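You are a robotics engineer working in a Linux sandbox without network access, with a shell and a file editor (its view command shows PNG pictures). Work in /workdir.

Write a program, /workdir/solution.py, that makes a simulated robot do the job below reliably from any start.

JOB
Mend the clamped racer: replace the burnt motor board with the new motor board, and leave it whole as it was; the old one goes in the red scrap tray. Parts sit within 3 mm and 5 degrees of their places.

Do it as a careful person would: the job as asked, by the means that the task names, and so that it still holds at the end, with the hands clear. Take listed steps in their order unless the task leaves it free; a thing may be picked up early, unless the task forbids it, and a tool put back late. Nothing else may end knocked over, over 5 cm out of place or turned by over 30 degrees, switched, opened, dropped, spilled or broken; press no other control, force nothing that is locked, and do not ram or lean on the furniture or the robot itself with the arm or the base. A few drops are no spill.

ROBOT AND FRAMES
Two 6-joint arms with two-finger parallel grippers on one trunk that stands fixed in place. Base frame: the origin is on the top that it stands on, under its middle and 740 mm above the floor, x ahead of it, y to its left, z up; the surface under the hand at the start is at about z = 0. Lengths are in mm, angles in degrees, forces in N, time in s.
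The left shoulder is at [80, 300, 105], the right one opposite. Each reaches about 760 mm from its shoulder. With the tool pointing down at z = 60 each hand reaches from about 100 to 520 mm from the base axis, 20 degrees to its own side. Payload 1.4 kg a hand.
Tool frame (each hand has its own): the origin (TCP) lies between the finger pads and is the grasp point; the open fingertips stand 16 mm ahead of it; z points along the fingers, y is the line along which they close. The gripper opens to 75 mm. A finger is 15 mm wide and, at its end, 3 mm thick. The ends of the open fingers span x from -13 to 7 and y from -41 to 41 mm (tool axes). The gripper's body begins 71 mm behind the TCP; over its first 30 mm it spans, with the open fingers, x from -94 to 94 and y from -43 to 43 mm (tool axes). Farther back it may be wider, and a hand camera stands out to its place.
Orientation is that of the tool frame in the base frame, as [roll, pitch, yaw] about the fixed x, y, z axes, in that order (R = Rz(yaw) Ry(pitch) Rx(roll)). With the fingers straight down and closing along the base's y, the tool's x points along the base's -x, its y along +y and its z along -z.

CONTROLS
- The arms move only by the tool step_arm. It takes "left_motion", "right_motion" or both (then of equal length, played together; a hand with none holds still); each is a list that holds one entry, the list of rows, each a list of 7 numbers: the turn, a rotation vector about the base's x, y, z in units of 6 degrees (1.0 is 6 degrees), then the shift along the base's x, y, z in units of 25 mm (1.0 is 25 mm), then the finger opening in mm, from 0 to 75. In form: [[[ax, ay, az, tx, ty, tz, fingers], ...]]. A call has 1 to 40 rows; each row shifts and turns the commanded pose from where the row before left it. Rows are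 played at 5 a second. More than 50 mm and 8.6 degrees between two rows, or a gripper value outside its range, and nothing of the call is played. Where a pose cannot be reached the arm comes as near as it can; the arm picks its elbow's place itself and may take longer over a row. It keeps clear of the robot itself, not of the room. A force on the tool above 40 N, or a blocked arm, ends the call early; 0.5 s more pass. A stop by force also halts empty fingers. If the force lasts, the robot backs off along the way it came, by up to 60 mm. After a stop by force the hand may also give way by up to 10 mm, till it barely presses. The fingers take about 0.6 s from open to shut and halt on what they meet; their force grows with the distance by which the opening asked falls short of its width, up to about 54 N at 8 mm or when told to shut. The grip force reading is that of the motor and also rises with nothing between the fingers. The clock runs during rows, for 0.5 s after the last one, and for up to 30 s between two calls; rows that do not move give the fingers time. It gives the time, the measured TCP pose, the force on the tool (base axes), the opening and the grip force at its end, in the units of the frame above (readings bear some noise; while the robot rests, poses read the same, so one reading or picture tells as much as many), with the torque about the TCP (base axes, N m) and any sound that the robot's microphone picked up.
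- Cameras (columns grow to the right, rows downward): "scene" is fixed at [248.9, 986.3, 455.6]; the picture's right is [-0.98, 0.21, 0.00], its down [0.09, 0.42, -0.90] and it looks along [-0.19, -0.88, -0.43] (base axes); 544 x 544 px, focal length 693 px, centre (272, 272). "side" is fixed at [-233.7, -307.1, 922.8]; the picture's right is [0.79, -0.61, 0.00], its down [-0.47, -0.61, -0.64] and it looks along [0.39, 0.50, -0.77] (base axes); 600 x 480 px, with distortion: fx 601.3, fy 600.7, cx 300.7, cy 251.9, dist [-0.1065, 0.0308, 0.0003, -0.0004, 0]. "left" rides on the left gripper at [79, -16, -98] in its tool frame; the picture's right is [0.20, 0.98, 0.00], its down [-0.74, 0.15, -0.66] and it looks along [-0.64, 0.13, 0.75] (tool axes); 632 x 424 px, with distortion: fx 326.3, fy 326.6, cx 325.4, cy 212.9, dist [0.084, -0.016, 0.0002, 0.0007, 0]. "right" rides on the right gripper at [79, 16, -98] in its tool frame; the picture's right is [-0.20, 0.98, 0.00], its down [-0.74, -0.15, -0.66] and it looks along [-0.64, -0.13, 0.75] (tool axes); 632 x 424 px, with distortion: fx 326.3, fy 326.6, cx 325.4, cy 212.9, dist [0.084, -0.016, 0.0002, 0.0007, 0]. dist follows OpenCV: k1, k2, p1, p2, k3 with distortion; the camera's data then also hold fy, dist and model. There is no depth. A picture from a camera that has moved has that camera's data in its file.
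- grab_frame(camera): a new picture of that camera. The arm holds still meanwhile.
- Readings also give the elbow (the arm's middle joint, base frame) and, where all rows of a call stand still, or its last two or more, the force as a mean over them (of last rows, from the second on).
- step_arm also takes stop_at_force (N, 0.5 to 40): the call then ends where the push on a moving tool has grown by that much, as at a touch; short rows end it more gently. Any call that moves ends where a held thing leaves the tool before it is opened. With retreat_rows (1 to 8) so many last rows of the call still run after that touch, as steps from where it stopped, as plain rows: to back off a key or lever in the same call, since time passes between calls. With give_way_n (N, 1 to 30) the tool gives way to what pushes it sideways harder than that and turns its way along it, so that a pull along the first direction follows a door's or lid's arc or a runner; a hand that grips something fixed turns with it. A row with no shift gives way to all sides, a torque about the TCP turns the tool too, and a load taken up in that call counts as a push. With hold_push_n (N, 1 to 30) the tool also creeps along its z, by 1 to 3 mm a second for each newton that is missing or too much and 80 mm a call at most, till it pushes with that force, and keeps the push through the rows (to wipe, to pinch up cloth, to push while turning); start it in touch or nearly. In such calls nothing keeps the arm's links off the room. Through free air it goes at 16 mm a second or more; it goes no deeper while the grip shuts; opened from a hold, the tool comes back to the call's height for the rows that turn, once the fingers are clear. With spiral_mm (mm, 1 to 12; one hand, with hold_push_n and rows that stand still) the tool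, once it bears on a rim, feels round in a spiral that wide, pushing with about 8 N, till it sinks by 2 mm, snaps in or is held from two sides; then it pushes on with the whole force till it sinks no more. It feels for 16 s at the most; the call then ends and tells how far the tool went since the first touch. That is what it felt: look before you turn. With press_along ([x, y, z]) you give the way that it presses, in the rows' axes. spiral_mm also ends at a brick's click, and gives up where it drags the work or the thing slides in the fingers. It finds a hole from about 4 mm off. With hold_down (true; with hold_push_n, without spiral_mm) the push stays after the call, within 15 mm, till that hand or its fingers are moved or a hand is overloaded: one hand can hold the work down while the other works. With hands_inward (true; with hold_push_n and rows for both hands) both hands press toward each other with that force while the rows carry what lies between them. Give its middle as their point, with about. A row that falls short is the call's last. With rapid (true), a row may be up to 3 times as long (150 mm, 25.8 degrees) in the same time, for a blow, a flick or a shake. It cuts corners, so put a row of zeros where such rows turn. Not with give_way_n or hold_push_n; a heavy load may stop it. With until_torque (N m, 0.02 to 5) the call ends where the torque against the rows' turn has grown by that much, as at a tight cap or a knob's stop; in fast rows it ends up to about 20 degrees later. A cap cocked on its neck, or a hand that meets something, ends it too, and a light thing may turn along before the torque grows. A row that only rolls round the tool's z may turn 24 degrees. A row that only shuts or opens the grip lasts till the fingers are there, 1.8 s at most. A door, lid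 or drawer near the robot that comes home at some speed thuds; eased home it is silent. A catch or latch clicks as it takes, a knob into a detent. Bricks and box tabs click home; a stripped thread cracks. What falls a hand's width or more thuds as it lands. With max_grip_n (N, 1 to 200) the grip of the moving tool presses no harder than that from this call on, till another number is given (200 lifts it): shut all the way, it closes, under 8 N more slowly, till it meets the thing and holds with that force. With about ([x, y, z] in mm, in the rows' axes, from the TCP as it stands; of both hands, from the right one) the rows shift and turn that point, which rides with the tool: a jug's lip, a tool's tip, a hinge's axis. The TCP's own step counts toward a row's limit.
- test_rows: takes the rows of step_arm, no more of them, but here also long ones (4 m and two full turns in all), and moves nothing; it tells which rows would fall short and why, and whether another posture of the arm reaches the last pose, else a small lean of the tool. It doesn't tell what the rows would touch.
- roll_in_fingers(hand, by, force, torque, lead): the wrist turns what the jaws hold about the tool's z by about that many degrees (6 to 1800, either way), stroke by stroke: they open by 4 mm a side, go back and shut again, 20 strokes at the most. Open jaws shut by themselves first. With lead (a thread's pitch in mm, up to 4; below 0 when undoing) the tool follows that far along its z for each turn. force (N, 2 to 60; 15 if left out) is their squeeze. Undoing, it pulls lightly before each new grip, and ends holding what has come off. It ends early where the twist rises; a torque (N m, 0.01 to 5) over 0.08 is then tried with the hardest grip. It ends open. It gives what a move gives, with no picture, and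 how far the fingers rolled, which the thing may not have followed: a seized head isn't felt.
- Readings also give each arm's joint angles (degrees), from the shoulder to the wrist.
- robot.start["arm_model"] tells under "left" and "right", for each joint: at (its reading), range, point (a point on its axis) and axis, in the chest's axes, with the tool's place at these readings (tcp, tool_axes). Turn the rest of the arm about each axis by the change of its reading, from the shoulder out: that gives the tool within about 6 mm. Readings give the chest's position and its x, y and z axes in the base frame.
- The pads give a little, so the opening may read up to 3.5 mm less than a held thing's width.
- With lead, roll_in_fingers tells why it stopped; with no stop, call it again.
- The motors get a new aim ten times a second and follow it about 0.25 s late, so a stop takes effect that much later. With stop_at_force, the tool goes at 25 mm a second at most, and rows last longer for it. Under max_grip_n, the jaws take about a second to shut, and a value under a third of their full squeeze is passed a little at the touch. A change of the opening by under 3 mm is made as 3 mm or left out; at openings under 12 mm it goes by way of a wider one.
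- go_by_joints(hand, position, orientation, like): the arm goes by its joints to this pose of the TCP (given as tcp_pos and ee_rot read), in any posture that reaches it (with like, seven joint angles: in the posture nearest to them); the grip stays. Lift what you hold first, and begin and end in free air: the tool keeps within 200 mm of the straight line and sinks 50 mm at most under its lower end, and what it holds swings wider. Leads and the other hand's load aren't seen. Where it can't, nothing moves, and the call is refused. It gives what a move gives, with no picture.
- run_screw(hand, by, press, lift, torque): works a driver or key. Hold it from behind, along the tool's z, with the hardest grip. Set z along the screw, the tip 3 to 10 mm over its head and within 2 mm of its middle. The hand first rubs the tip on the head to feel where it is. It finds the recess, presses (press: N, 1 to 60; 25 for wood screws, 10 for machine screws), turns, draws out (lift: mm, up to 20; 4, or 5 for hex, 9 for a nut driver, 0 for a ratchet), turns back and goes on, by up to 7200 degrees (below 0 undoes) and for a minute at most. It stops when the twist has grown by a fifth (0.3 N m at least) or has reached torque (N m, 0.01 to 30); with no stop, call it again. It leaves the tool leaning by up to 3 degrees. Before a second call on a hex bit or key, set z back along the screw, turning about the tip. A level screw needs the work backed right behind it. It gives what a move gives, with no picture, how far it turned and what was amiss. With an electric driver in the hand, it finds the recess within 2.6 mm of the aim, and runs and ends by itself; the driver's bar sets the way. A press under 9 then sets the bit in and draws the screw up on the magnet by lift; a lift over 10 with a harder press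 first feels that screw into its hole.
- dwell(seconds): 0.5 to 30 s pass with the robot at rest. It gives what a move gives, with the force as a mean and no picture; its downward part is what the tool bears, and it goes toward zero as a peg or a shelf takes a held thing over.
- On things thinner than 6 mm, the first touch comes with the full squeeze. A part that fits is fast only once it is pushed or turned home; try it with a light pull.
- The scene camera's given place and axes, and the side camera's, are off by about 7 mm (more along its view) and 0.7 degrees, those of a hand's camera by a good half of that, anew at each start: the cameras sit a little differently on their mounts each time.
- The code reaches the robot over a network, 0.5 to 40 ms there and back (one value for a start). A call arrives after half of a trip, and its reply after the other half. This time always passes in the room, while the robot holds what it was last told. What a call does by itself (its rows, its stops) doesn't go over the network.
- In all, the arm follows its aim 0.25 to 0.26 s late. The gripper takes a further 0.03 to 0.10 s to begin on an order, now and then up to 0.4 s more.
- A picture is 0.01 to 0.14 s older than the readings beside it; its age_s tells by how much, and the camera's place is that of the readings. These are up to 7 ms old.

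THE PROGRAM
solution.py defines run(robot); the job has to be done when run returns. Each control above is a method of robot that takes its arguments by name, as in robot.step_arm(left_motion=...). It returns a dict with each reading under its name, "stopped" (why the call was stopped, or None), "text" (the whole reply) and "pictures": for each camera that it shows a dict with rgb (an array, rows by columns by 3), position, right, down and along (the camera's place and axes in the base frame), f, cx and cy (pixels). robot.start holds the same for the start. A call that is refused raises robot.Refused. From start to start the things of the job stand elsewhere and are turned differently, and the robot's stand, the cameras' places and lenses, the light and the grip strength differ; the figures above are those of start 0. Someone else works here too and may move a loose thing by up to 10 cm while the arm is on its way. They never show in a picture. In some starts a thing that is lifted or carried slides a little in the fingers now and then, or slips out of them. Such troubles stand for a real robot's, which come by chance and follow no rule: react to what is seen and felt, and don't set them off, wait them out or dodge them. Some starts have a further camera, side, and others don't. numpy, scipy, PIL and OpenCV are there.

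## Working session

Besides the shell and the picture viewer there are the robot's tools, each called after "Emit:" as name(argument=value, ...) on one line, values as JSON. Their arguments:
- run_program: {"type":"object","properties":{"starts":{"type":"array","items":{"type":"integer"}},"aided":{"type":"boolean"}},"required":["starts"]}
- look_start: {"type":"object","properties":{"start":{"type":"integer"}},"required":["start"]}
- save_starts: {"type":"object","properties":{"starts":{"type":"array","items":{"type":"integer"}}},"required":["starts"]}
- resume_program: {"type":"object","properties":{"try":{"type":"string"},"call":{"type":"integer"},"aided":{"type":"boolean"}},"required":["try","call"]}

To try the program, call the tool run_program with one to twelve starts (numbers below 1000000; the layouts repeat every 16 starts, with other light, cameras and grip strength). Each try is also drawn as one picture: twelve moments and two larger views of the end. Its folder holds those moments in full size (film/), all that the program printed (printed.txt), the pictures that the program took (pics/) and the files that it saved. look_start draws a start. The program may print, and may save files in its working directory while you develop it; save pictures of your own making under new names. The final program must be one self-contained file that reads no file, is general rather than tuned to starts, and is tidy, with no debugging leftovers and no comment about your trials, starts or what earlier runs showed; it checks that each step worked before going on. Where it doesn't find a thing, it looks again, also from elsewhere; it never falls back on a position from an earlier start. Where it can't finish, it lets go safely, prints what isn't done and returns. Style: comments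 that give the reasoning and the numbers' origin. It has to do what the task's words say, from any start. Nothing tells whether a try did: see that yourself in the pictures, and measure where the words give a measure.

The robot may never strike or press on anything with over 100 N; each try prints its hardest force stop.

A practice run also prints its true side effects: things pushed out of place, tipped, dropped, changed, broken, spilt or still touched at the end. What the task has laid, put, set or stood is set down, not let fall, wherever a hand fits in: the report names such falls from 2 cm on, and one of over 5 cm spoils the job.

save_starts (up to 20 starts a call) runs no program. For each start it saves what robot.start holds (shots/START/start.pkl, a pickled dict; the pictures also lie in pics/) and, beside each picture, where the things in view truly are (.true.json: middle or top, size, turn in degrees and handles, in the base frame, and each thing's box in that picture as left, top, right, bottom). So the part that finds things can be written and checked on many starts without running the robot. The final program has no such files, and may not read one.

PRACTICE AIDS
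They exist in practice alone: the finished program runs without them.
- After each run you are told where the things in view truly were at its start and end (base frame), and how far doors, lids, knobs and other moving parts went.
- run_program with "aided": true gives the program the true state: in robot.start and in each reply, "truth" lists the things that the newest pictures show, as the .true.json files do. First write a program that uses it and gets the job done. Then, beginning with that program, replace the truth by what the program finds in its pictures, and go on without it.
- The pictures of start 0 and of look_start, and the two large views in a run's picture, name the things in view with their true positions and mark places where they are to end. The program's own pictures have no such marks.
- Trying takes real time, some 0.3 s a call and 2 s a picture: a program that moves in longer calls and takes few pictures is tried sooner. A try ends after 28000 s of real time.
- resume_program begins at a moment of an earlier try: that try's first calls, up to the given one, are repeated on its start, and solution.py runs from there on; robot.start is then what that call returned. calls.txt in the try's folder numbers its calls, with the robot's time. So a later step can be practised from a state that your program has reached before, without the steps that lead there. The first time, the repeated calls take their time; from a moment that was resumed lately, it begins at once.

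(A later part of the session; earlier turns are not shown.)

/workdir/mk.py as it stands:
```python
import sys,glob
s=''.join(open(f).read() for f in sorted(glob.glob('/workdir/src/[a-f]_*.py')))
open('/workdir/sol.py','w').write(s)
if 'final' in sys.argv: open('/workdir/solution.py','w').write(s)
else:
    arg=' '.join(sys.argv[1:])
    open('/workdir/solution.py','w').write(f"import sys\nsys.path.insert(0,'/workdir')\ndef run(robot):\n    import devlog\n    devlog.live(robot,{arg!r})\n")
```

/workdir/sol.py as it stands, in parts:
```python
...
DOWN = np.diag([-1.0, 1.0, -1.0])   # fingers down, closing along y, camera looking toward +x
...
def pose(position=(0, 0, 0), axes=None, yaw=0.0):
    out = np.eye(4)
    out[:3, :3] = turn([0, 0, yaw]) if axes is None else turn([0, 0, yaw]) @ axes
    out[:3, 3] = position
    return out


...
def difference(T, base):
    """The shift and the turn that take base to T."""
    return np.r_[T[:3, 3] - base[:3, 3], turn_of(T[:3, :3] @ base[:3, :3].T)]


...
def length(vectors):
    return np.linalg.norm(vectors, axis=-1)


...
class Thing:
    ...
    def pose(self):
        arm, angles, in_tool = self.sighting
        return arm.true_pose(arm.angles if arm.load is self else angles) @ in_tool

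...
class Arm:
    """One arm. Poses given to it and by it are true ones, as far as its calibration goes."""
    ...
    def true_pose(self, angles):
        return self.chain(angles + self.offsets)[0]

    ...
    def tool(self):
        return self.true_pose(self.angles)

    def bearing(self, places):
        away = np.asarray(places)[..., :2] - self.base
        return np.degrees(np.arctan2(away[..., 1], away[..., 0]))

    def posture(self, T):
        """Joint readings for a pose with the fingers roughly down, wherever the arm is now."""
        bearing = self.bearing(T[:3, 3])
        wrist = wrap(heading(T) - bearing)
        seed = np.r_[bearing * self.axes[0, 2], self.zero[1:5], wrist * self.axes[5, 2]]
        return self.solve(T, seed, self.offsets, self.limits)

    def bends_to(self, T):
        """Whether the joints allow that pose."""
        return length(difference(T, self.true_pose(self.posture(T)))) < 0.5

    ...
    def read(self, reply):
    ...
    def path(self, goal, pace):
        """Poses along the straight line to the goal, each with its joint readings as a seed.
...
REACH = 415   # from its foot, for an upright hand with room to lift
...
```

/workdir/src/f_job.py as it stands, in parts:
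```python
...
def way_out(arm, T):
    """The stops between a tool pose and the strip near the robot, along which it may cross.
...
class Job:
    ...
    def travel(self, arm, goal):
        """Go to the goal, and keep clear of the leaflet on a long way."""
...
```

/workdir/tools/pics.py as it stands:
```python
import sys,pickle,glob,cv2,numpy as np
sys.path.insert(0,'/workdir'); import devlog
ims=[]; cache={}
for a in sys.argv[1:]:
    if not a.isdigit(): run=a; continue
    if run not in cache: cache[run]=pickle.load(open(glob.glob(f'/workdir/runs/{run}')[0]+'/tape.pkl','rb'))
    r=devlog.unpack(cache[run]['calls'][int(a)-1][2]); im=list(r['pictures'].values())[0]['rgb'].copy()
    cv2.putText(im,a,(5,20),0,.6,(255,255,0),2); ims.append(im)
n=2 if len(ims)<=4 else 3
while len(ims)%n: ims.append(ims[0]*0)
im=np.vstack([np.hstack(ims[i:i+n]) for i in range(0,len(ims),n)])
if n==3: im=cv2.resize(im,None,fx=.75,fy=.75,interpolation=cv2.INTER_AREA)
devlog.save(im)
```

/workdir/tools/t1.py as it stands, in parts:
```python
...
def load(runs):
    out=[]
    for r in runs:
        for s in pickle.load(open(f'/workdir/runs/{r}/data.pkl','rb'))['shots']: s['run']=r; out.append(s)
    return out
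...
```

Emit:
run_program(starts=[2001,1009,2012,2013,2014,2015])

```text
start 2001: the program ran to its end; ended at 323 s after 197 calls; force stops 0; side effects: none; picture: runs/043_start2001/film.png
truly, at the start (base frame, mm): new motor board middle [197.0, -140.0, 5.0], turned 102.0 degrees; drone canopy middle [197.0, 60.0, 58.0], turned -90.0 degrees; red scrap tray top [200.0, 350.0, 4.0], turned -90.0 degrees; scrap tray middle [200.0, 350.0, 13.0], turned -90.0 degrees; leaflet middle [495.0, 112.0, 133.0], turned -81.0 degrees; glue gun middle [565.0, -460.0, 18.0], turned -86.0 degrees; duct tape middle [565.0, 580.0, 24.0], turned -94.0 degrees
truly, at the end (base frame, mm): new motor board middle [205.0, 60.0, 49.0], turned -90.0 degrees; drone canopy middle [197.0, 60.0, 58.0], turned -90.0 degrees; burnt motor board middle [197.0, 363.0, 9.0], turned 0.0 degrees; red scrap tray top [200.0, 350.0, 4.0], turned -90.0 degrees; scrap tray middle [200.0, 350.0, 13.0], turned -90.0 degrees; leaflet middle [495.0, 112.0, 133.0], turned -81.0 degrees; glue gun middle [565.0, -460.0, 18.0], turned -86.0 degrees; duct tape middle [565.0, 580.0, 24.0], turned -94.0 degrees
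Done: the new motor board is in the racer, the burnt one in the tray.

start 1009: the program ran to its end; ended at 286 s after 180 calls; force stops 0; side effects: none; picture: runs/043_start1009/film.png
truly, at the start (base frame, mm): new motor board middle [197.0, -140.0, 5.0], turned 102.0 degrees; drone canopy middle [197.0, 60.0, 58.0], turned -90.0 degrees; red scrap tray top [200.0, 350.0, 4.0], turned -90.0 degrees; scrap tray middle [200.0, 350.0, 13.0], turned -90.0 degrees; leaflet middle [495.0, 112.0, 133.0], turned -81.0 degrees; glue gun middle [565.0, -460.0, 18.0], turned -86.0 degrees; duct tape middle [565.0, 580.0, 24.0], turned -94.0 degrees
truly, at the end (base frame, mm): new motor board middle [205.0, 60.0, 49.0], turned -90.0 degrees; drone canopy middle [197.0, 60.0, 58.0], turned -90.0 degrees; burnt motor board middle [198.0, 363.0, 9.0], turned 0.0 degrees; red scrap tray top [200.0, 350.0, 4.0], turned -90.0 degrees; scrap tray middle [200.0, 350.0, 13.0], turned -90.0 degrees; leaflet middle [495.0, 112.0, 133.0], turned -81.0 degrees; glue gun middle [565.0, -460.0, 18.0], turned -86.0 degrees; duct tape middle [565.0, 580.0, 24.0], turned -94.0 degrees
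Done: the new motor board is in the racer, the burnt one in the tray.

start 2012: the program ran to its end; ended at 327 s after 209 calls; force stops 0; side effects: none; picture: runs/043_start2012/film.png
truly, at the start (base frame, mm): new motor board middle [234.0, -234.0, 5.0], turned 115.0 degrees; drone canopy middle [247.0, 60.0, 58.0], turned -90.0 degrees; red scrap tray top [250.0, 350.0, 4.0], turned -90.0 degrees; scrap tray middle [250.0, 350.0, 13.0], turned -90.0 degrees; leaflet middle [458.0, 20.0, 133.0], turned -102.0 degrees; glue gun middle [615.0, -460.0, 18.0], turned -86.0 degrees; duct tape middle [615.0, 580.0, 24.0], turned -94.0 degrees
truly, at the end (base frame, mm): new motor board middle [255.0, 60.0, 49.0], turned -90.0 degrees; drone canopy middle [247.0, 60.0, 58.0], turned -90.0 degrees; burnt motor board middle [247.0, 351.0, 9.0], turned -90.0 degrees; red scrap tray top [250.0, 350.0, 4.0], turned -90.0 degrees; scrap tray middle [250.0, 350.0, 13.0], turned -90.0 degrees; leaflet middle [458.0, 20.0, 133.0], turned -102.0 degrees; glue gun middle [615.0, -460.0, 18.0], turned -86.0 degrees
the new motor board stays 23 mm above its seat; trying again
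Done: the new motor board is in the racer, the burnt one in the tray.

start 2013: the program ran to its end; ended at 383 s after 264 calls; force stops 0; side effects: none; picture: runs/043_start2013/film.png
truly, at the start (base frame, mm): new motor board middle [348.0, -209.0, 5.0], turned -127.0 degrees; drone canopy middle [247.0, 60.0, 58.0], turned -90.0 degrees; red scrap tray top [250.0, 350.0, 4.0], turned -90.0 degrees; scrap tray middle [250.0, 350.0, 13.0], turned -90.0 degrees; leaflet middle [542.0, 80.0, 133.0], turned -78.0 degrees; glue gun middle [615.0, -460.0, 18.0], turned -86.0 degrees; duct tape middle [615.0, 580.0, 24.0], turned -94.0 degrees
truly, at the end (base frame, mm): new motor board middle [255.0, 60.0, 49.0], turned -90.0 degrees; drone canopy middle [247.0, 60.0, 58.0], turned -90.0 degrees; burnt motor board middle [246.0, 351.0, 9.0], turned -90.0 degrees; red scrap tray top [250.0, 350.0, 4.0], turned -90.0 degrees; scrap tray middle [250.0, 350.0, 13.0], turned -90.0 degrees; leaflet middle [542.0, 80.0, 133.0], turned -78.0 degrees; glue gun middle [615.0, -460.0, 18.0], turned -86.0 degrees
the new motor board left the fingers; trying again
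the new motor board left the fingers; trying again
the hand does not get over the new motor board; trying again
Done: the new motor board is in the racer, the burnt one in the tray.

start 2014: the program ran to its end; ended at 285 s after 187 calls; force stops 0; side effects: none; picture: runs/043_start2014/film.png
truly, at the start (base frame, mm): new motor board middle [92.0, -108.0, 5.0], turned -104.0 degrees; drone canopy middle [247.0, 160.0, 58.0], turned -90.0 degrees; red scrap tray top [250.0, 450.0, 4.0], turned -90.0 degrees; leaflet middle [535.0, 274.0, 133.0], turned -93.0 degrees; scrap tray middle [250.0, 450.0, 13.0], turned -90.0 degrees; glue gun middle [615.0, -360.0, 18.0], turned -86.0 degrees
truly, at the end (base frame, mm): new motor board middle [255.0, 160.0, 49.0], turned -90.0 degrees; drone canopy middle [247.0, 160.0, 58.0], turned -90.0 degrees; burnt motor board middle [245.0, 450.0, 9.0], turned -89.0 degrees; red scrap tray top [250.0, 450.0, 4.0], turned -90.0 degrees; scrap tray middle [250.0, 450.0, 13.0], turned -90.0 degrees; leaflet middle [535.0, 274.0, 133.0], turned -93.0 degrees; glue gun middle [615.0, -360.0, 18.0], turned -86.0 degrees
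Done: the new motor board is in the racer, the burnt one in the tray.

start 2015: the program ran to its end; ended at 346 s after 226 calls; force stops 0; side effects: none; picture: runs/043_start2015/film.png
truly, at the start (base frame, mm): new motor board middle [133.0, -158.0, 5.0], turned 69.0 degrees; drone canopy middle [247.0, -140.0, 58.0], turned -90.0 degrees; red scrap tray top [250.0, 150.0, 4.0], turned -90.0 degrees; leaflet middle [504.0, -156.0, 133.0], turned -86.0 degrees; scrap tray middle [250.0, 150.0, 13.0], turned -90.0 degrees; duct tape middle [615.0, 380.0, 24.0], turned -94.0 degrees; glue gun middle [615.0, -660.0, 18.0], turned -86.0 degrees
truly, at the end (base frame, mm): new motor board middle [255.0, -140.0, 49.0], turned -90.0 degrees; flight controller middle [255.0, -141.0, 59.0], turned -90.0 degrees; drone canopy middle [247.0, -140.0, 58.0], turned -90.0 degrees; burnt motor board middle [248.0, 157.0, 9.0], turned -90.0 degrees; red scrap tray top [250.0, 150.0, 4.0], turned -90.0 degrees; scrap tray middle [250.0, 150.0, 13.0], turned -90.0 degrees; leaflet middle [504.0, -156.0, 133.0], turned -86.0 degrees; duct tape middle [615.0, 380.0, 24.0], turned -94.0 degrees
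the flight controller left the fingers; trying again
the burnt motor board lies otherwise than planned for; trying again
Done: the new motor board is in the racer, the burnt one in the tray.
```

```bash
cd /workdir && cat > solution.py <<'E'
import sys, pickle
sys.path.insert(0,'/workdir')
def run(robot):
    import sol, numpy as np
    first = pickle.load(open('/workdir/runs/043_start2001/tape.pkl','rb'))['start']
    class R:
        start = first
        def __getattr__(s, n): return getattr(robot, n)
    job = sol.Job(R()); arm = job.arms[0]
    arm.read(robot.start); arm.order = 0.0; job.working = arm
    print([T[:3,3].round() for T in sol.way_out(arm, arm.tool)])
    job.travel(arm, sol.pose([200, 52, 112], sol.DOWN, 0))
    print(arm.tool[:3,3])
    robot.grab_frame(camera='scene')
E
grep -n -B14 -A3 "stays 23" runs/043_start2012/log.txt | cut -c1-190; echo; grep -n -B12 -A2 "does not get over" runs/043_start2013/log.txt | cut -c1-170;  echo; grep -n -B7 -A6 "lies otherwise" runs/043_start2015/log.txt | cut -c1-170
```

```text
167- racer#125 [263.7  61.9  -0.7] yaw 0.7 tilt 0.4 (0.93/383)
168-  #126 t209.3 l n4 d[-0.6  0.  -4.5] {'stop_at_force': 8} p[255.3  62.8  90.8] F[0.1 0.3 0.1] gap 41.0/52.8  
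169- held#127 [ 0.2  0.1 18.1] [-0.4 -0.3  0.2]  [265.5  63.   71.8] yaw 0.7 tilt 0.1 (0.97/212)
170- racer#127 [263.9  62.2  -0.7] yaw 0.7 tilt 0.3 (0.94/383)
171-  #128 t211.0 l n4 d[-1.5 -0.4 -1.5] {'stop_at_force': 8} p[254.   62.9  88.7] F[ 0.1 -0.3  0.6] gap 41.0/52.3  
172- held#129 [ 0.   0.  18.1] [-0.1 -0.7  0.3]  [264.3  63.4  69.7] yaw 0.5 tilt 0.4 (0.98/213)
173- racer#129 [263.4  61.8  -0.6] yaw 0.6 tilt 0.3 (0.94/395)
174-  #130 t212.7 l n4 d[-0.6 -1.3  0.7] {'stop_at_force': 8} p[253.7  62.3  89.8] F[-0.2 -0.1 -0.3] gap 41.0/52.8  
175-  #131 t213.9 l n10 d[ -0.5  -0.3 -39.3] {'stop_at_force': 5} p[253.3  62.7  86. ] F[ 1.7 -0.1  0.8] gap 41.0/53.3 stopped in row 3 (left hand): the force on the tool changed by as much 
176-  #132 t215.2 l n9 d[ -0.1  -0.7 -35.5] {'stop_at_force': 5} p[252.1  63.4  86.2] F[0.2 0.1 0.7] gap 41.0/52.8 stopped in row 4 (left hand): the force on the tool changed by as much 
177- lower -> 23.9
178-  #133 t232.5 l n2 d[0. 0. 0.] {'hold_push_n': 6, 'spiral_mm': 4} p[254.   64.9  85.6] F[-2.9 -0.6  6.7] gap 41.0/52.7  ['the left tool went since the first touch: [0.0, 0.0, 0.2]']
179-  #134 t233.6 l n3 d[ 0.1 -0.1 13.1] {'stop_at_force': 20} p[254.4  67.9  87.9] F[-1.9  1.9 -0.6] gap 41.0/52.9  
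180-  #135 t234.9 l n3 d[-0.3 -3.1 10.8] {'stop_at_force': 20} p[256.   66.5  95.2] F[ 0.5 -0.2 -0.1] gap 41.0/53.0  
181:the new motor board stays 23 mm above its seat; trying again
182-  #136 t235.8 l n2 d[ 0.1 -0.1 10.7]  p[256.   66.9 103.4] F[-1.6  1.4 -1.6] gap 41.0/52.8  
183- dest on the racer 
184-- mount

176- see#138 new motor board [ 211.9 -146.8    3.5] yaw -92.4 tilt 2.2 (0.95/248 0.74/109 0.72/107 0.73/109 0.57/85 0.60/86 0.72/107 0.41/117 0.74/109 0.76/212 0.74/109 0
177-  #139 t216.5 l n2 d[  7.4   0.5 -13.4] {'stop_at_force': 20} p[ 194.9 -127.6   51.1] F[-1.2  2.6  0.3] gap 59.8/0.0  ['left hand out of reach, approached as far as t
178-  #140 t217.2 l n2 d[  7.9  -0.3 -13.8] {'stop_at_force': 20} p[ 194.9 -127.6   51. ] F[-0.7  2.1 -0.4] gap 59.8/0.2  ['left hand out of reach, approached as far as t
179-  #141 t217.9 l n2 d[  7.9  -0.3 -13.7] {'stop_at_force': 20} p[ 195.  -127.6   51. ] F[-0.7  1.8 -0.7] gap 59.8/0.1  ['left hand out of reach, approached as far as t
180- see#142 new motor board [ 211.9 -146.8    3.4] yaw -92.4 tilt 2.2 (0.95/249 0.74/109 0.74/109 0.57/85 0.59/85 0.74/110 0.73/108 0.42/119 0.74/109 0.75/210 0.74/109 0
181-  #143 t220.2 l n2 d[  7.2   0.5 -13.4] {'stop_at_force': 20} p[ 195.  -127.6   51. ] F[-0.6  2.8 -0.1] gap 59.8/0.1  ['left hand out of reach, approached as far as t
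182-  #144 t220.9 l n2 d[  7.8  -0.3 -13.8] {'stop_at_force': 20} p[ 195.1 -127.6   51. ] F[-0.4  1.7 -0.2] gap 59.8/0.0  ['left hand out of reach, approached as far as t
183-  #145 t221.6 l n2 d[  7.7  -0.3 -13.8] {'stop_at_force': 20} p[ 195.1 -127.6   51. ] F[-0.9  2.3  0. ] gap 59.8/0.0  ['left hand out of reach, approached as far as t
184- see#146 new motor board [ 211.9 -146.9    3.4] yaw -92.4 tilt 2.2 (0.95/248 0.73/109 0.73/108 0.57/85 0.59/85 0.74/110 0.73/109 0.41/118 0.74/110 0.75/210 0.74/110 0
185-  #147 t223.7 l n2 d[  7.1   0.5 -13.4] {'stop_at_force': 20} p[ 195.2 -127.6   51. ] F[-1.2  2.5  0.2] gap 59.8/0.0  ['left hand out of reach, approached as far as t
186-  #148 t224.4 l n2 d[  7.6  -0.4 -13.8] {'stop_at_force': 20} p[ 195.2 -127.6   51. ] F[-0.1  2.2 -1.5] gap 59.8/0.1  ['left hand out of reach, approached as far as t
187-  #149 t225.2 l n2 d[  7.6  -0.4 -13.8] {'stop_at_force': 20} p[ 195.2 -127.7   50.9] F[-0.9  1.9  0.5] gap 59.8/0.0  ['left hand out of reach, approached as far as t
188:the hand does not get over the new motor board; trying again
189-  #150 t226.9 l n6 d[ 0.2 -0.5 53.1]  p[ 195.1 -126.9   94.1] F[-0.5  2.5 -1.9] gap 59.8/0.1  
190-  #151 t233.9 l n19 d[ 10.9 441.7  36.2]  p[210.8 313.4 137.4] F[0.4 0.3 1.2] gap 74.9/0.0  

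110- grasp left 0 lean 0 world lean 2 wrist 76 rest 0
111-- pick burnt motor board
112-  #87 t157.9 l n23 d[  -8.1 -294.4  -57.4]  p[215.   30.6  72.7] F[-1.8  1.8 -0.9] gap 60.0/0.1  
113- see#88 burnt motor board [245.4   3.7   1.3] yaw 13.7 tilt 1.5 (0.92/96)
114-  #89 t160.4 l n4 d[ 17.6  -4.3 -38.6] {'stop_at_force': 20} p[234.   22.7  36.4] F[ 0.1 -0.9  0.6] gap 60.0/0.0  
115-  #90 t161.2 l n1 d[-1.3  3.7 -2.2] {'stop_at_force': 20} p[232.9  26.5  33.3] F[ 0.  -0.7  0. ] gap 60.0/0.1  
116- see#91 burnt motor board [249.3   4.    0.1] yaw 14.6 tilt 0.6 (0.91/117)
117:the burnt motor board lies otherwise than planned for; trying again
118-  #92 t163.6 l n8 d[ 0.6 -0.7 71.4]  p[232.8  28.4  95.2] F[ 1.9 -2.  -0.6] gap 60.0/0.0  
119- grasp left 0 lean -8 world lean -7 wrist 72 rest 0
120-- pick burnt motor board
121-  #94 t168.2 l n2 d[  0.2  -1.4 -17.9]  p[234.3  24.1  82.1] F[ 3.1 -3.4  0.9] gap 60.0/0.0  
122- see#95 burnt motor board [251.1   4.1   0.9] yaw 14.3 tilt 0.3 (0.93/103)
123-  #96 t171.1 l n5 d[ -0.3   3.2 -48.8] {'stop_at_force': 20} p[232.2  26.8  39.2] F[ 0.2  0.1 -0.4] gap 60.0/0.1  
```

Emit:
resume_program(try="040_start2001", call=146)

```text
start 2001: the program ran to its end; ended at 261 s after 4 calls; force stops 0; side effects: mend fc is still touched; picture: runs/044_start2001/film.png
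truly, at the start (base frame, mm): new motor board middle [197.0, -140.0, 5.0], turned 102.0 degrees; drone canopy middle [197.0, 60.0, 58.0], turned -90.0 degrees; red scrap tray top [200.0, 350.0, 4.0], turned -90.0 degrees; scrap tray middle [200.0, 350.0, 13.0], turned -90.0 degrees; leaflet middle [495.0, 112.0, 133.0], turned -81.0 degrees; glue gun middle [565.0, -460.0, 18.0], turned -86.0 degrees; duct tape middle [565.0, 580.0, 24.0], turned -94.0 degrees
truly, at the end (base frame, mm): new motor board middle [205.0, 60.0, 49.0], turned -90.0 degrees; flight controller middle [204.0, 65.0, 97.0], turned -89.0 degrees; drone canopy middle [224.0, 226.0, 18.0], turned -150.0 degrees; burnt motor board middle [197.0, 363.0, 9.0], turned 1.0 degrees; red scrap tray top [200.0, 350.0, 4.0], turned -90.0 degrees; leaflet middle [495.0, 112.0, 133.0], turned -81.0 degrees; scrap tray middle [200.0, 350.0, 13.0], turned -90.0 degrees; glue gun middle [565.0, -460.0, 18.0], turned -86.0 degrees
[array([375., 392., 120.]), array([250., 392., 120.])]
[198.   55.3 111.7]
```

```bash
cd /workdir && python mk.py && df -h /workdir | tail -1
```

```text
/dev/vda        252G  6.2G   75G   8% /
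```

Emit:
run_program(starts=[3008,3024,3040,3014,3030,3046,3020,3036,3052,3009,3025,3011])

```text
start 3008: the program ran to its end; ended at 291 s after 181 calls; force stops 0; side effects: none; picture: runs/045_start3008/film.png
truly, at the start (base frame, mm): new motor board middle [151.0, 14.0, 5.0], turned -95.0 degrees; drone canopy middle [197.0, 160.0, 58.0], turned -90.0 degrees; red scrap tray top [200.0, 450.0, 4.0], turned -90.0 degrees; leaflet middle [404.0, 237.0, 133.0], turned -92.0 degrees; glue gun middle [565.0, -360.0, 18.0], turned -86.0 degrees; scrap tray middle [200.0, 450.0, 13.0], turned -90.0 degrees
truly, at the end (base frame, mm): new motor board middle [205.0, 160.0, 49.0], turned -90.0 degrees; drone canopy middle [197.0, 160.0, 58.0], turned -90.0 degrees; burnt motor board middle [198.0, 450.0, 9.0], turned -90.0 degrees; red scrap tray top [200.0, 450.0, 4.0], turned -90.0 degrees; scrap tray middle [200.0, 450.0, 13.0], turned -90.0 degrees; leaflet middle [404.0, 237.0, 133.0], turned -92.0 degrees; glue gun middle [565.0, -360.0, 18.0], turned -86.0 degrees
Done: the new motor board is in the racer, the burnt one in the tray.

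start 3024: the program ran to its end; ended at 286 s after 172 calls; force stops 0; side effects: none; picture: runs/045_start3024/film.png
truly, at the start (base frame, mm): new motor board middle [151.0, 14.0, 5.0], turned -95.0 degrees; drone canopy middle [197.0, 160.0, 58.0], turned -90.0 degrees; red scrap tray top [200.0, 450.0, 4.0], turned -90.0 degrees; leaflet middle [404.0, 237.0, 133.0], turned -92.0 degrees; glue gun middle [565.0, -360.0, 18.0], turned -86.0 degrees; scrap tray middle [200.0, 450.0, 13.0], turned -90.0 degrees
truly, at the end (base frame, mm): new motor board middle [205.0, 160.0, 49.0], turned -90.0 degrees; drone canopy middle [197.0, 160.0, 58.0], turned -90.0 degrees; burnt motor board middle [197.0, 449.0, 9.0], turned -89.0 degrees; red scrap tray top [200.0, 450.0, 4.0], turned -90.0 degrees; scrap tray middle [200.0, 450.0, 13.0], turned -90.0 degrees; leaflet middle [404.0, 237.0, 133.0], turned -92.0 degrees; glue gun middle [565.0, -360.0, 18.0], turned -86.0 degrees
the canopy left the fingers; trying again
Done: the new motor board is in the racer, the burnt one in the tray.

start 3040: the program ran to its end; ended at 290 s after 177 calls; force stops 0; side effects: none; picture: runs/045_start3040/film.png
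truly, at the start (base frame, mm): new motor board middle [151.0, 14.0, 5.0], turned -95.0 degrees; drone canopy middle [197.0, 160.0, 58.0], turned -90.0 degrees; red scrap tray top [200.0, 450.0, 4.0], turned -90.0 degrees; leaflet middle [404.0, 237.0, 133.0], turned -92.0 degrees; glue gun middle [565.0, -360.0, 18.0], turned -86.0 degrees; scrap tray middle [200.0, 450.0, 13.0], turned -90.0 degrees
truly, at the end (base frame, mm): new motor board middle [205.0, 160.0, 49.0], turned -90.0 degrees; drone canopy middle [197.0, 160.0, 58.0], turned -90.0 degrees; burnt motor board middle [198.0, 451.0, 9.0], turned -90.0 degrees; red scrap tray top [200.0, 450.0, 4.0], turned -90.0 degrees; scrap tray middle [200.0, 450.0, 13.0], turned -90.0 degrees; leaflet middle [404.0, 237.0, 133.0], turned -92.0 degrees; glue gun middle [565.0, -360.0, 18.0], turned -86.0 degrees
Done: the new motor board is in the racer, the burnt one in the tray.

start 3014: the program ran to its end; ended at 320 s after 237 calls; force stops 0; side effects: none; picture: runs/045_start3014/film.png
truly, at the start (base frame, mm): new motor board middle [67.0, -147.0, 5.0], turned 74.0 degrees; drone canopy middle [197.0, 60.0, 58.0], turned -90.0 degrees; red scrap tray top [200.0, 350.0, 4.0], turned -90.0 degrees; scrap tray middle [200.0, 350.0, 13.0], turned -90.0 degrees; glue gun middle [565.0, -460.0, 18.0], turned -86.0 degrees; leaflet middle [450.0, -11.0, 133.0], turned -92.0 degrees; duct tape middle [565.0, 580.0, 24.0], turned -94.0 degrees
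truly, at the end (base frame, mm): new motor board middle [205.0, 61.0, 49.0], turned -90.0 degrees; drone canopy middle [197.0, 60.0, 58.0], turned -90.0 degrees; burnt motor board middle [199.0, 359.0, 9.0], turned 0.0 degrees; red scrap tray top [200.0, 350.0, 4.0], turned -90.0 degrees; scrap tray middle [200.0, 350.0, 13.0], turned -90.0 degrees; leaflet middle [450.0, -11.0, 133.0], turned -92.0 degrees; glue gun middle [565.0, -460.0, 18.0], turned -86.0 degrees; duct tape middle [565.0, 580.0, 24.0], turned -94.0 degrees
the hand does not get over the new motor board; trying again
Done: the new motor board is in the racer, the burnt one in the tray.

start 3030: the program ran to its end; ended at 317 s after 210 calls; force stops 0; side effects: none; picture: runs/045_start3030/film.png
truly, at the start (base frame, mm): new motor board middle [67.0, -147.0, 5.0], turned 74.0 degrees; drone canopy middle [197.0, 60.0, 58.0], turned -90.0 degrees; red scrap tray top [200.0, 350.0, 4.0], turned -90.0 degrees; scrap tray middle [200.0, 350.0, 13.0], turned -90.0 degrees; glue gun middle [565.0, -460.0, 18.0], turned -86.0 degrees; leaflet middle [450.0, -11.0, 133.0], turned -92.0 degrees; duct tape middle [565.0, 580.0, 24.0], turned -94.0 degrees
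truly, at the end (base frame, mm): new motor board middle [205.0, 60.0, 49.0], turned -90.0 degrees; drone canopy middle [197.0, 60.0, 58.0], turned -90.0 degrees; burnt motor board middle [196.0, 360.0, 9.0], turned -105.0 degrees; red scrap tray top [200.0, 350.0, 4.0], turned -90.0 degrees; scrap tray middle [200.0, 350.0, 13.0], turned -90.0 degrees; leaflet middle [450.0, -11.0, 133.0], turned -92.0 degrees; glue gun middle [565.0, -460.0, 18.0], turned -86.0 degrees; duct tape middle [565.0, 580.0, 24.0], turned -94.0 degrees
Done: the new motor board is in the racer, the burnt one in the tray.

start 3046: the program ran to its end; ended at 335 s after 224 calls; force stops 0; side effects: none; picture: runs/045_start3046/film.png
truly, at the start (base frame, mm): new motor board middle [67.0, -147.0, 5.0], turned 74.0 degrees; drone canopy middle [197.0, 60.0, 58.0], turned -90.0 degrees; red scrap tray top [200.0, 350.0, 4.0], turned -90.0 degrees; scrap tray middle [200.0, 350.0, 13.0], turned -90.0 degrees; glue gun middle [565.0, -460.0, 18.0], turned -86.0 degrees; leaflet middle [450.0, -11.0, 133.0], turned -92.0 degrees; duct tape middle [565.0, 580.0, 24.0], turned -94.0 degrees
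truly, at the end (base frame, mm): new motor board middle [205.0, 60.0, 49.0], turned -90.0 degrees; drone canopy middle [197.0, 60.0, 58.0], turned -90.0 degrees; burnt motor board middle [195.0, 361.0, 9.0], turned -105.0 degrees; red scrap tray top [200.0, 350.0, 4.0], turned -90.0 degrees; scrap tray middle [200.0, 350.0, 13.0], turned -90.0 degrees; leaflet middle [450.0, -11.0, 133.0], turned -92.0 degrees; glue gun middle [565.0, -460.0, 18.0], turned -86.0 degrees; duct tape middle [565.0, 580.0, 24.0], turned -94.0 degrees
Done: the new motor board is in the racer, the burnt one in the tray.

start 3020: the program ran to its end; ended at 300 s after 204 calls; force stops 0; side effects: none; picture: runs/045_start3020/film.png
truly, at the start (base frame, mm): new motor board middle [234.0, -234.0, 5.0], turned 115.0 degrees; drone canopy middle [247.0, 60.0, 58.0], turned -90.0 degrees; red scrap tray top [250.0, 350.0, 4.0], turned -90.0 degrees; scrap tray middle [250.0, 350.0, 13.0], turned -90.0 degrees; leaflet middle [458.0, 20.0, 133.0], turned -102.0 degrees; glue gun middle [615.0, -460.0, 18.0], turned -86.0 degrees; duct tape middle [615.0, 580.0, 24.0], turned -94.0 degrees
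truly, at the end (base frame, mm): new motor board middle [255.0, 60.0, 49.0], turned -90.0 degrees; drone canopy middle [247.0, 60.0, 58.0], turned -90.0 degrees; burnt motor board middle [245.0, 357.0, 9.0], turned -90.0 degrees; red scrap tray top [250.0, 356.0, 4.0], turned -90.0 degrees; scrap tray middle [250.0, 356.0, 13.0], turned -90.0 degrees; leaflet middle [458.0, 20.0, 133.0], turned -102.0 degrees; glue gun middle [615.0, -460.0, 18.0], turned -86.0 degrees
Done: the new motor board is in the racer, the burnt one in the tray.

start 3036: the program ran to its end; ended at 284 s after 189 calls; force stops 0; side effects: none; picture: runs/045_start3036/film.png
truly, at the start (base frame, mm): new motor board middle [234.0, -234.0, 5.0], turned 115.0 degrees; drone canopy middle [247.0, 60.0, 58.0], turned -90.0 degrees; red scrap tray top [250.0, 350.0, 4.0], turned -90.0 degrees; scrap tray middle [250.0, 350.0, 13.0], turned -90.0 degrees; leaflet middle [458.0, 20.0, 133.0], turned -102.0 degrees; glue gun middle [615.0, -460.0, 18.0], turned -86.0 degrees; duct tape middle [615.0, 580.0, 24.0], turned -94.0 degrees
truly, at the end (base frame, mm): new motor board middle [255.0, 60.0, 49.0], turned -90.0 degrees; drone canopy middle [247.0, 60.0, 58.0], turned -90.0 degrees; burnt motor board middle [245.0, 350.0, 9.0], turned -90.0 degrees; red scrap tray top [250.0, 350.0, 4.0], turned -90.0 degrees; scrap tray middle [250.0, 350.0, 13.0], turned -90.0 degrees; leaflet middle [458.0, 20.0, 133.0], turned -102.0 degrees; glue gun middle [615.0, -460.0, 18.0], turned -86.0 degrees
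Done: the new motor board is in the racer, the burnt one in the tray.

start 3052: the program ran to its end; ended at 334 s after 223 calls; force stops 0; side effects: none; picture: runs/045_start3052/film.png
truly, at the start (base frame, mm): new motor board middle [234.0, -234.0, 5.0], turned 115.0 degrees; drone canopy middle [247.0, 60.0, 58.0], turned -90.0 degrees; red scrap tray top [250.0, 350.0, 4.0], turned -90.0 degrees; scrap tray middle [250.0, 350.0, 13.0], turned -90.0 degrees; leaflet middle [458.0, 20.0, 133.0], turned -102.0 degrees; glue gun middle [615.0, -460.0, 18.0], turned -86.0 degrees; duct tape middle [615.0, 580.0, 24.0], turned -94.0 degrees
truly, at the end (base frame, mm): new motor board middle [255.0, 60.0, 49.0], turned -90.0 degrees; drone canopy middle [247.0, 60.0, 58.0], turned -90.0 degrees; burnt motor board middle [248.0, 351.0, 9.0], turned -90.0 degrees; red scrap tray top [250.0, 350.0, 4.0], turned -90.0 degrees; scrap tray middle [250.0, 350.0, 13.0], turned -90.0 degrees; leaflet middle [458.0, 20.0, 133.0], turned -102.0 degrees; glue gun middle [615.0, -460.0, 18.0], turned -86.0 degrees
the canopy is not seen where it was; trying again
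Done: the new motor board is in the racer, the burnt one in the tray.

start 3009: the program ran to its end; ended at 345 s after 211 calls; force stops 0; side effects: none; picture: runs/045_start3009/film.png
truly, at the start (base frame, mm): new motor board middle [197.0, -140.0, 5.0], turned 102.0 degrees; drone canopy middle [197.0, 60.0, 58.0], turned -90.0 degrees; red scrap tray top [200.0, 350.0, 4.0], turned -90.0 degrees; scrap tray middle [200.0, 350.0, 13.0], turned -90.0 degrees; glue gun middle [565.0, -460.0, 18.0], turned -86.0 degrees; leaflet middle [495.0, 112.0, 133.0], turned -81.0 degrees; duct tape middle [565.0, 580.0, 24.0], turned -94.0 degrees
truly, at the end (base frame, mm): new motor board middle [205.0, 60.0, 49.0], turned -90.0 degrees; drone canopy middle [197.0, 60.0, 58.0], turned -90.0 degrees; burnt motor board middle [198.0, 363.0, 9.0], turned 0.0 degrees; red scrap tray top [200.0, 350.0, 4.0], turned -90.0 degrees; scrap tray middle [200.0, 350.0, 13.0], turned -90.0 degrees; leaflet middle [495.0, 112.0, 133.0], turned -81.0 degrees; glue gun middle [565.0, -460.0, 18.0], turned -86.0 degrees; duct tape middle [565.0, 580.0, 24.0], turned -94.0 degrees
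the canopy lies otherwise than planned for; trying again
Done: the new motor board is in the racer, the burnt one in the tray.

start 3025: the program ran to its end; ended at 320 s after 200 calls; force stops 0; side effects: none; picture: runs/045_start3025/film.png
truly, at the start (base frame, mm): new motor board middle [197.0, -140.0, 5.0], turned 102.0 degrees; drone canopy middle [197.0, 60.0, 58.0], turned -90.0 degrees; red scrap tray top [200.0, 350.0, 4.0], turned -90.0 degrees; scrap tray middle [200.0, 350.0, 13.0], turned -90.0 degrees; glue gun middle [565.0, -460.0, 18.0], turned -86.0 degrees; leaflet middle [495.0, 112.0, 133.0], turned -81.0 degrees; duct tape middle [565.0, 580.0, 24.0], turned -94.0 degrees
truly, at the end (base frame, mm): new motor board middle [205.0, 61.0, 49.0], turned -90.0 degrees; drone canopy middle [197.0, 60.0, 58.0], turned -90.0 degrees; burnt motor board middle [199.0, 364.0, 9.0], turned 0.0 degrees; red scrap tray top [200.0, 350.0, 4.0], turned -90.0 degrees; scrap tray middle [200.0, 350.0, 13.0], turned -90.0 degrees; leaflet middle [495.0, 112.0, 133.0], turned -81.0 degrees; glue gun middle [565.0, -460.0, 18.0], turned -86.0 degrees; duct tape middle [565.0, 580.0, 24.0], turned -94.0 degrees
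Done: the new motor board is in the racer, the burnt one in the tray.

start 3011: the program ran to its end; ended at 327 s after 206 calls; force stops 0; side effects: none; picture: runs/045_start3011/film.png
truly, at the start (base frame, mm): new motor board middle [244.0, -164.0, 5.0], turned 82.0 degrees; drone canopy middle [197.0, 60.0, 58.0], turned -90.0 degrees; red scrap tray top [200.0, 350.0, 4.0], turned -90.0 degrees; leaflet middle [499.0, 157.0, 133.0], turned -109.0 degrees; scrap tray middle [200.0, 350.0, 13.0], turned -90.0 degrees; glue gun middle [565.0, -460.0, 18.0], turned -86.0 degrees; duct tape middle [565.0, 580.0, 24.0], turned -94.0 degrees
truly, at the end (base frame, mm): new motor board middle [205.0, 60.0, 49.0], turned -90.0 degrees; drone canopy middle [197.0, 60.0, 58.0], turned -90.0 degrees; burnt motor board middle [197.0, 363.0, 9.0], turned 0.0 degrees; red scrap tray top [200.0, 350.0, 4.0], turned -90.0 degrees; scrap tray middle [200.0, 350.0, 13.0], turned -90.0 degrees; leaflet middle [499.0, 157.0, 133.0], turned -109.0 degrees; glue gun middle [565.0, -460.0, 18.0], turned -86.0 degrees; duct tape middle [565.0, 580.0, 24.0], turned -94.0 degrees
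the new motor board left the fingers; trying again
Done: the new motor board is in the racer, the burnt one in the tray.
```

```bash
cd /workdir && grep -n -E "tray|^===| dest|grasp|^- |see#|lower" runs/045_start3020/log.txt | cut -c1-105 | sed -n 1,75p
```

```text
32: see#7 scrap tray [253.2 358.6  -0.4] yaw 1.1 tilt 1.2 (0.93/111 0.91/121 1.00/38 0.92/24 0.91/121)
33:discover scrap tray True ()
34: see#22 new motor board [ 230.1 -230.4   -0.6] yaw -153.9 tilt 0.4 (0.59/15 0.67/15 0.59/15 0.67/15 0.
37:=== bring canopy on the table
38: grasp left 0 lean 0 world lean 0 wrist 51 rest 0
39:- pick canopy
47: lower -> -1.2
51: dest on the table [252. 220.   0.] yaw -29.2 tilt 0.0
52:- set_down
56: lower -> 0.1
57:- let_go
60:- find canopy
61: see#52 canopy [251.3 219.9  -1.2] yaw -28.9 tilt 0.3 (0.99/144)
62:=== bring flight controller on the table
63: grasp left 0 lean 0 world lean 0 wrist 50 rest 0
64:- pick flight controller
71: lower -> -0.2
75: dest on the table [108.  92.   0.] yaw -44.7 tilt 0.0
76:- set_down
80: lower -> 1.0
81:- let_go
84:- find flight controller
85: see#68 flight controller [106.2  93.    1.2] yaw -45.1 tilt 0.3 (1.00/158)
86:=== bring burnt motor board in the tray
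87: grasp left 0 lean 0 world lean 0 wrist 50 rest 0
88:- pick burnt motor board
95: lower -> -0.3
99: dest in the tray [253.3 359.6   4. ] yaw 0.5 tilt 0.0
101: see#79 scrap tray [250.9 358.   -0.3] yaw 0.6 tilt 1.2 (0.91/97)
102: dest in the tray [250.9 358.    4. ] yaw 0.5 tilt 0.0
103:- set_down
107: lower -> -1.6
108:- let_go
111:- find scrap tray
112: see#86 scrap tray [252.2 362.3  -0.5] yaw 0.4 tilt 0.9 (0.90/147 0.04/7)
113:- find burnt motor board
114: see#87 burnt motor board [247.3 363.1   5.1] yaw 1.1 tilt 3.3 (0.94/111)
115:=== bring new motor board on the racer
117: grasp right 180 lean 0 world lean 0 wrist 4 rest 0
118:- pick new motor board
120: see#91 new motor board [ 222.2 -232.2   -0.7] yaw -154.3 tilt 0.5 (1.00/204)
122: see#93 new motor board [ 219.2 -234.9   -0.1] yaw -153.0 tilt 0.9 (0.98/239)
125: see#96 new motor board [ 218.6 -236.6    0.2] yaw -152.6 tilt 0.7 (0.97/235)
127: lower -> 1.1
131: dest on the table [ 108. -100.    0.] yaw -134.5 tilt 0.0
132:- set_down
137: lower -> 2.2
138:- let_go
141:- find new motor board
142: see#108 new motor board [110.3 -95.9   1.4] yaw -134.9 tilt 0.3 (0.95/192)
144: grasp left 0 lean 0 world lean 0 wrist -52 rest 0
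145:- pick new motor board
147: see#112 new motor board [133.1 -99.9   2.4] yaw -137.2 tilt 0.6 (1.00/233)
150: see#115 new motor board [136.4 -99.2   0.8] yaw -136.8 tilt 1.9 (0.99/252)
152: lower -> 1.0
154: dest on the racer 
155:- mount
159:- line_up
176: lower -> 1.0
177:- let_go
180:- find new motor board
181: see#134 new motor board [262.1  63.1  44.6] yaw 0.5 tilt 0.6 (1.00/201)
184:=== bring flight controller on the racer
185: grasp left 0 lean 0 world lean 0 wrist 32 rest 0
186:- pick flight controller
188: see#137 flight controller [106.9  90.7   0.6] yaw -45.1 tilt 0.2 (1.00/154)
191: see#140 flight controller [106.5  91.    0.3] yaw -45.0 tilt 0.2 (1.00/185)
193: lower -> -0.7
195: dest on the racer 
196:- mount
200:- line_up
217: lower -> 0.4
218:- let_go
221:- find flight controller
222: see#159 flight controller [261.7  63.4  54.5] yaw 0.2 tilt 0.3 (1.00/151)
```

```bash
cd /workdir && sed -n '51,61p;100,114p;222,240p' runs/045_start3020/log.txt | cut -c1-175; python tools/pics.py 045_start3020 52 79 86 $(grep -o "see#[0-9]* canopy" runs/045_start3020/log.txt | sed -n 2p | grep -o "[0-9]*")
```

```text
 dest on the table [252. 220.   0.] yaw -29.2 tilt 0.0
- set_down
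  #47 t93.2 l n12 d[ -8.7 154.2 -32.4]  p[248.8 216.7  80.5] F[ 1.5 -2.3 -0.1] gap 53.2/52.6  
  #48 t94.2 l n2 d[ -4.1  -1.  -29.4]  p[245.2 215.4  53.7] F[ 0.9 -0.8 -0.2] gap 53.2/52.9  
  #49 t96.5 l n10 d[ -0.7   0.4 -39.4] {'stop_at_force': 5} p[243.5 214.6  26.3] F[ 0.3  0.1 -0.1] gap 53.2/52.5 stopped in row 9 (left hand): the force on the tool changed by
 lower -> 0.1
- let_go
  #50 t97.8 l n3 d[0. 0. 0.]  p[243.4 214.4  26.3] F[-0.3  0.9  0. ] gap 72.0/0.0  
  #51 t99.8 l n7 d[ 0.4 -0.2 75. ]  p[242.9 215.6  97.9] F[-1.1  0.9 -0.9] gap 72.0/0.2  
- find canopy
 see#52 canopy [251.3 219.9  -1.2] yaw -28.9 tilt 0.3 (0.99/144)
  #78 t138.5 l n20 d[-29.6 288.7  30.5]  p[227.1 349.3 133.4] F[ 0.2 -0.9 -1.3] gap 40.8/53.0  
 see#79 scrap tray [250.9 358.   -0.3] yaw 0.6 tilt 1.2 (0.91/97)
 dest in the tray [250.9 358.    4. ] yaw 0.5 tilt 0.0
- set_down
  #81 t141.6 l n4 d[ 22.4  -0.2 -78.2]  p[250.4 352.   58.3] F[-0.3 -0.4  1.2] gap 40.8/53.2  
  #82 t142.3 l n1 d[ -1.   -2.5 -11.6]  p[249.9 350.5  47.5] F[ 0.5 -0.4  1.1] gap 40.8/53.5  
  #83 t144.6 l n10 d[ -0.8  -1.1 -37.7] {'stop_at_force': 5} p[246.9 349.3  20.2] F[0.6 0.1 0.6] gap 40.8/53.6 stopped in row 9 (left hand): the force on the tool changed by a
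 lower -> -1.6
- let_go
  #84 t145.9 l n3 d[0. 0. 0.]  p[246.1 348.6  20.4] F[0.3 0.1 0.5] gap 60.0/0.1  
  #85 t147.5 l n5 d[ 0.4  0.1 57.1]  p[244.4 347.2  74.7] F[-0.1  0.4 -1. ] gap 60.0/0.0  
- find scrap tray
 see#86 scrap tray [252.2 362.3  -0.5] yaw 0.4 tilt 0.9 (0.90/147 0.04/7)
- find burnt motor board
 see#87 burnt motor board [247.3 363.1   5.1] yaw 1.1 tilt 3.3 (0.94/111)
 see#159 flight controller [261.7  63.4  54.5] yaw 0.2 tilt 0.3 (1.00/151)
 racer#159 [261.7  63.   -0.1] yaw 0.3 tilt 0.3 (0.87/310)
 seat check flight controller [-0.1  0.3  0.6  0.1  0.1 -0.1] True
=== bring canopy on the racer
 grasp left 0 lean 0 world lean 0 wrist -7 rest 0
- pick canopy
  #161 t249.7 l n12 d[ -7.9 153.  -21.8]  p[246.5 216.4 109.2] F[ 0.9 -0.9  0.5] gap 72.0/0.0  
 see#162 canopy [253.7 219.7  -2. ] yaw -29.0 tilt 0.4 (0.99/139)
  #163 t253.0 l n5 d[ -2.5  -0.6 -51.8] {'stop_at_force': 20} p[243.6 216.6  58.9] F[ 0.4 -0.3  2. ] gap 72.0/0.0  
 see#164 canopy [253.2 218.9  -1.8] yaw -29.4 tilt 0.6 (1.00/170)
  #165 t255.9 l n9 d[ -0.3  -1.7 -33. ] {'stop_at_force': 8} p[244.  214.1  25.8] F[0.  0.4 0.6] gap 72.0/0.0  
 lower -> 0.3
  #166 t257.2 l n3 d[0. 0. 0.]  p[244.2 213.8  25.4] F[0.1 1.  2.2] gap 53.2/52.6  
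 dest on the racer 
- mount
  #167 t258.9 l n4 d[ 0.3 -0.1 51.4]  p[243.  212.9  71.4] F[ 0.4  0.6 -2.1] gap 53.2/52.6  
  #168 t259.6 l n1 d[1.5 0.8 5.4]  p[243.3 213.5  77.6] F[-0.5  0.5 -1.4] gap 53.2/53.0  
  #169 t262.6 l n12 d[  10.1 -151.1   38.7]  p[255.8  66.5 118.6] F[-1.8  1.8 -1.4] gap 53.2/52.5  
- line_up
```

View /tmp/m.png

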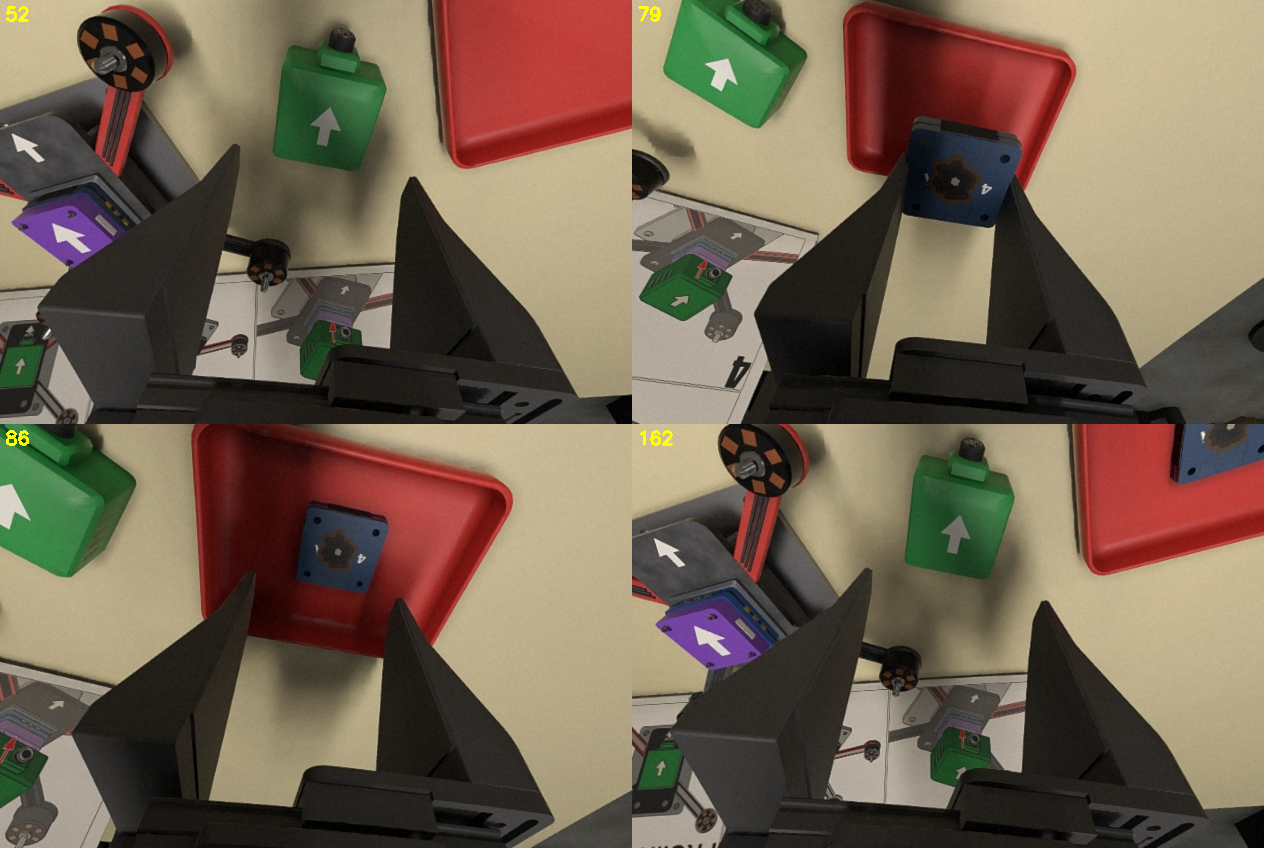

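```bash
cd /workdir && python - <<'E'
import pickle,numpy as np,sol
from sol import *
class R: start=pickle.load(open('runs/045_start3020/tape.pkl','rb'))['start']
for side in ('left','right'):
    arm=Arm(R,side); n=bad=0; worst=[]
    for x in range(100,500,25):
        for y in range(-600,601,50):
            p=np.array([x,y]); r=length(p-arm.base)
            if not 150<r<REACH+30: continue
            for w in (-106,-50,0,50,106):
                T=pose([x,y,15],DOWN,arm.bearing(p)+w)
                if not arm.bends_to(T): continue
                for S in way_out(arm,T):
                    n+=1; d=difference(S,arm.true_pose(arm.posture(S)))
                    if length(d[:3])>8: bad+=1; worst.append((round(length(d[:3])),x,y,w))
    print(side,n,bad,sorted(worst)[-4:])
E
python mk.py final && awk 'length>100' solution.py | wc -l && python -c "import ast;ast.parse(open('solution.py').read())" && wc -l solution.py && rm -rf src_v4 && cp -r src src_v4 && sed -n '/^def way_out/,/^class Job/p' solution.py
```

```text
left 1060 0 []
right 1060 0 []
0
1907 solution.py
def way_out(arm, T):
    """The stops between a tool pose and the strip near the robot, along which it may cross.

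    The hand's body stands out by 94 mm, so a hand that is far ahead, or leans far, would sweep
    the leaflet aside. It first comes upright and up, where the leaflet slopes away from it, and
    then draws straight back, with the wrist kept inside its range.
    """
    x, y, z = T[:3, 3]
    ahead, stops = x > Table.NEAR + 20, []
    if ahead or abs(lean_of(T)) > 25:
        for place in np.array([(x, y), (Table.NEAR, y)][:1 + ahead]):
            wrist = np.clip(wrap(heading(T) - arm.bearing(place)), -105, 105)
            stops.append(pose([*place, max(z, 120)], DOWN, arm.bearing(place) + wrist))
    return stops


class Job:
```

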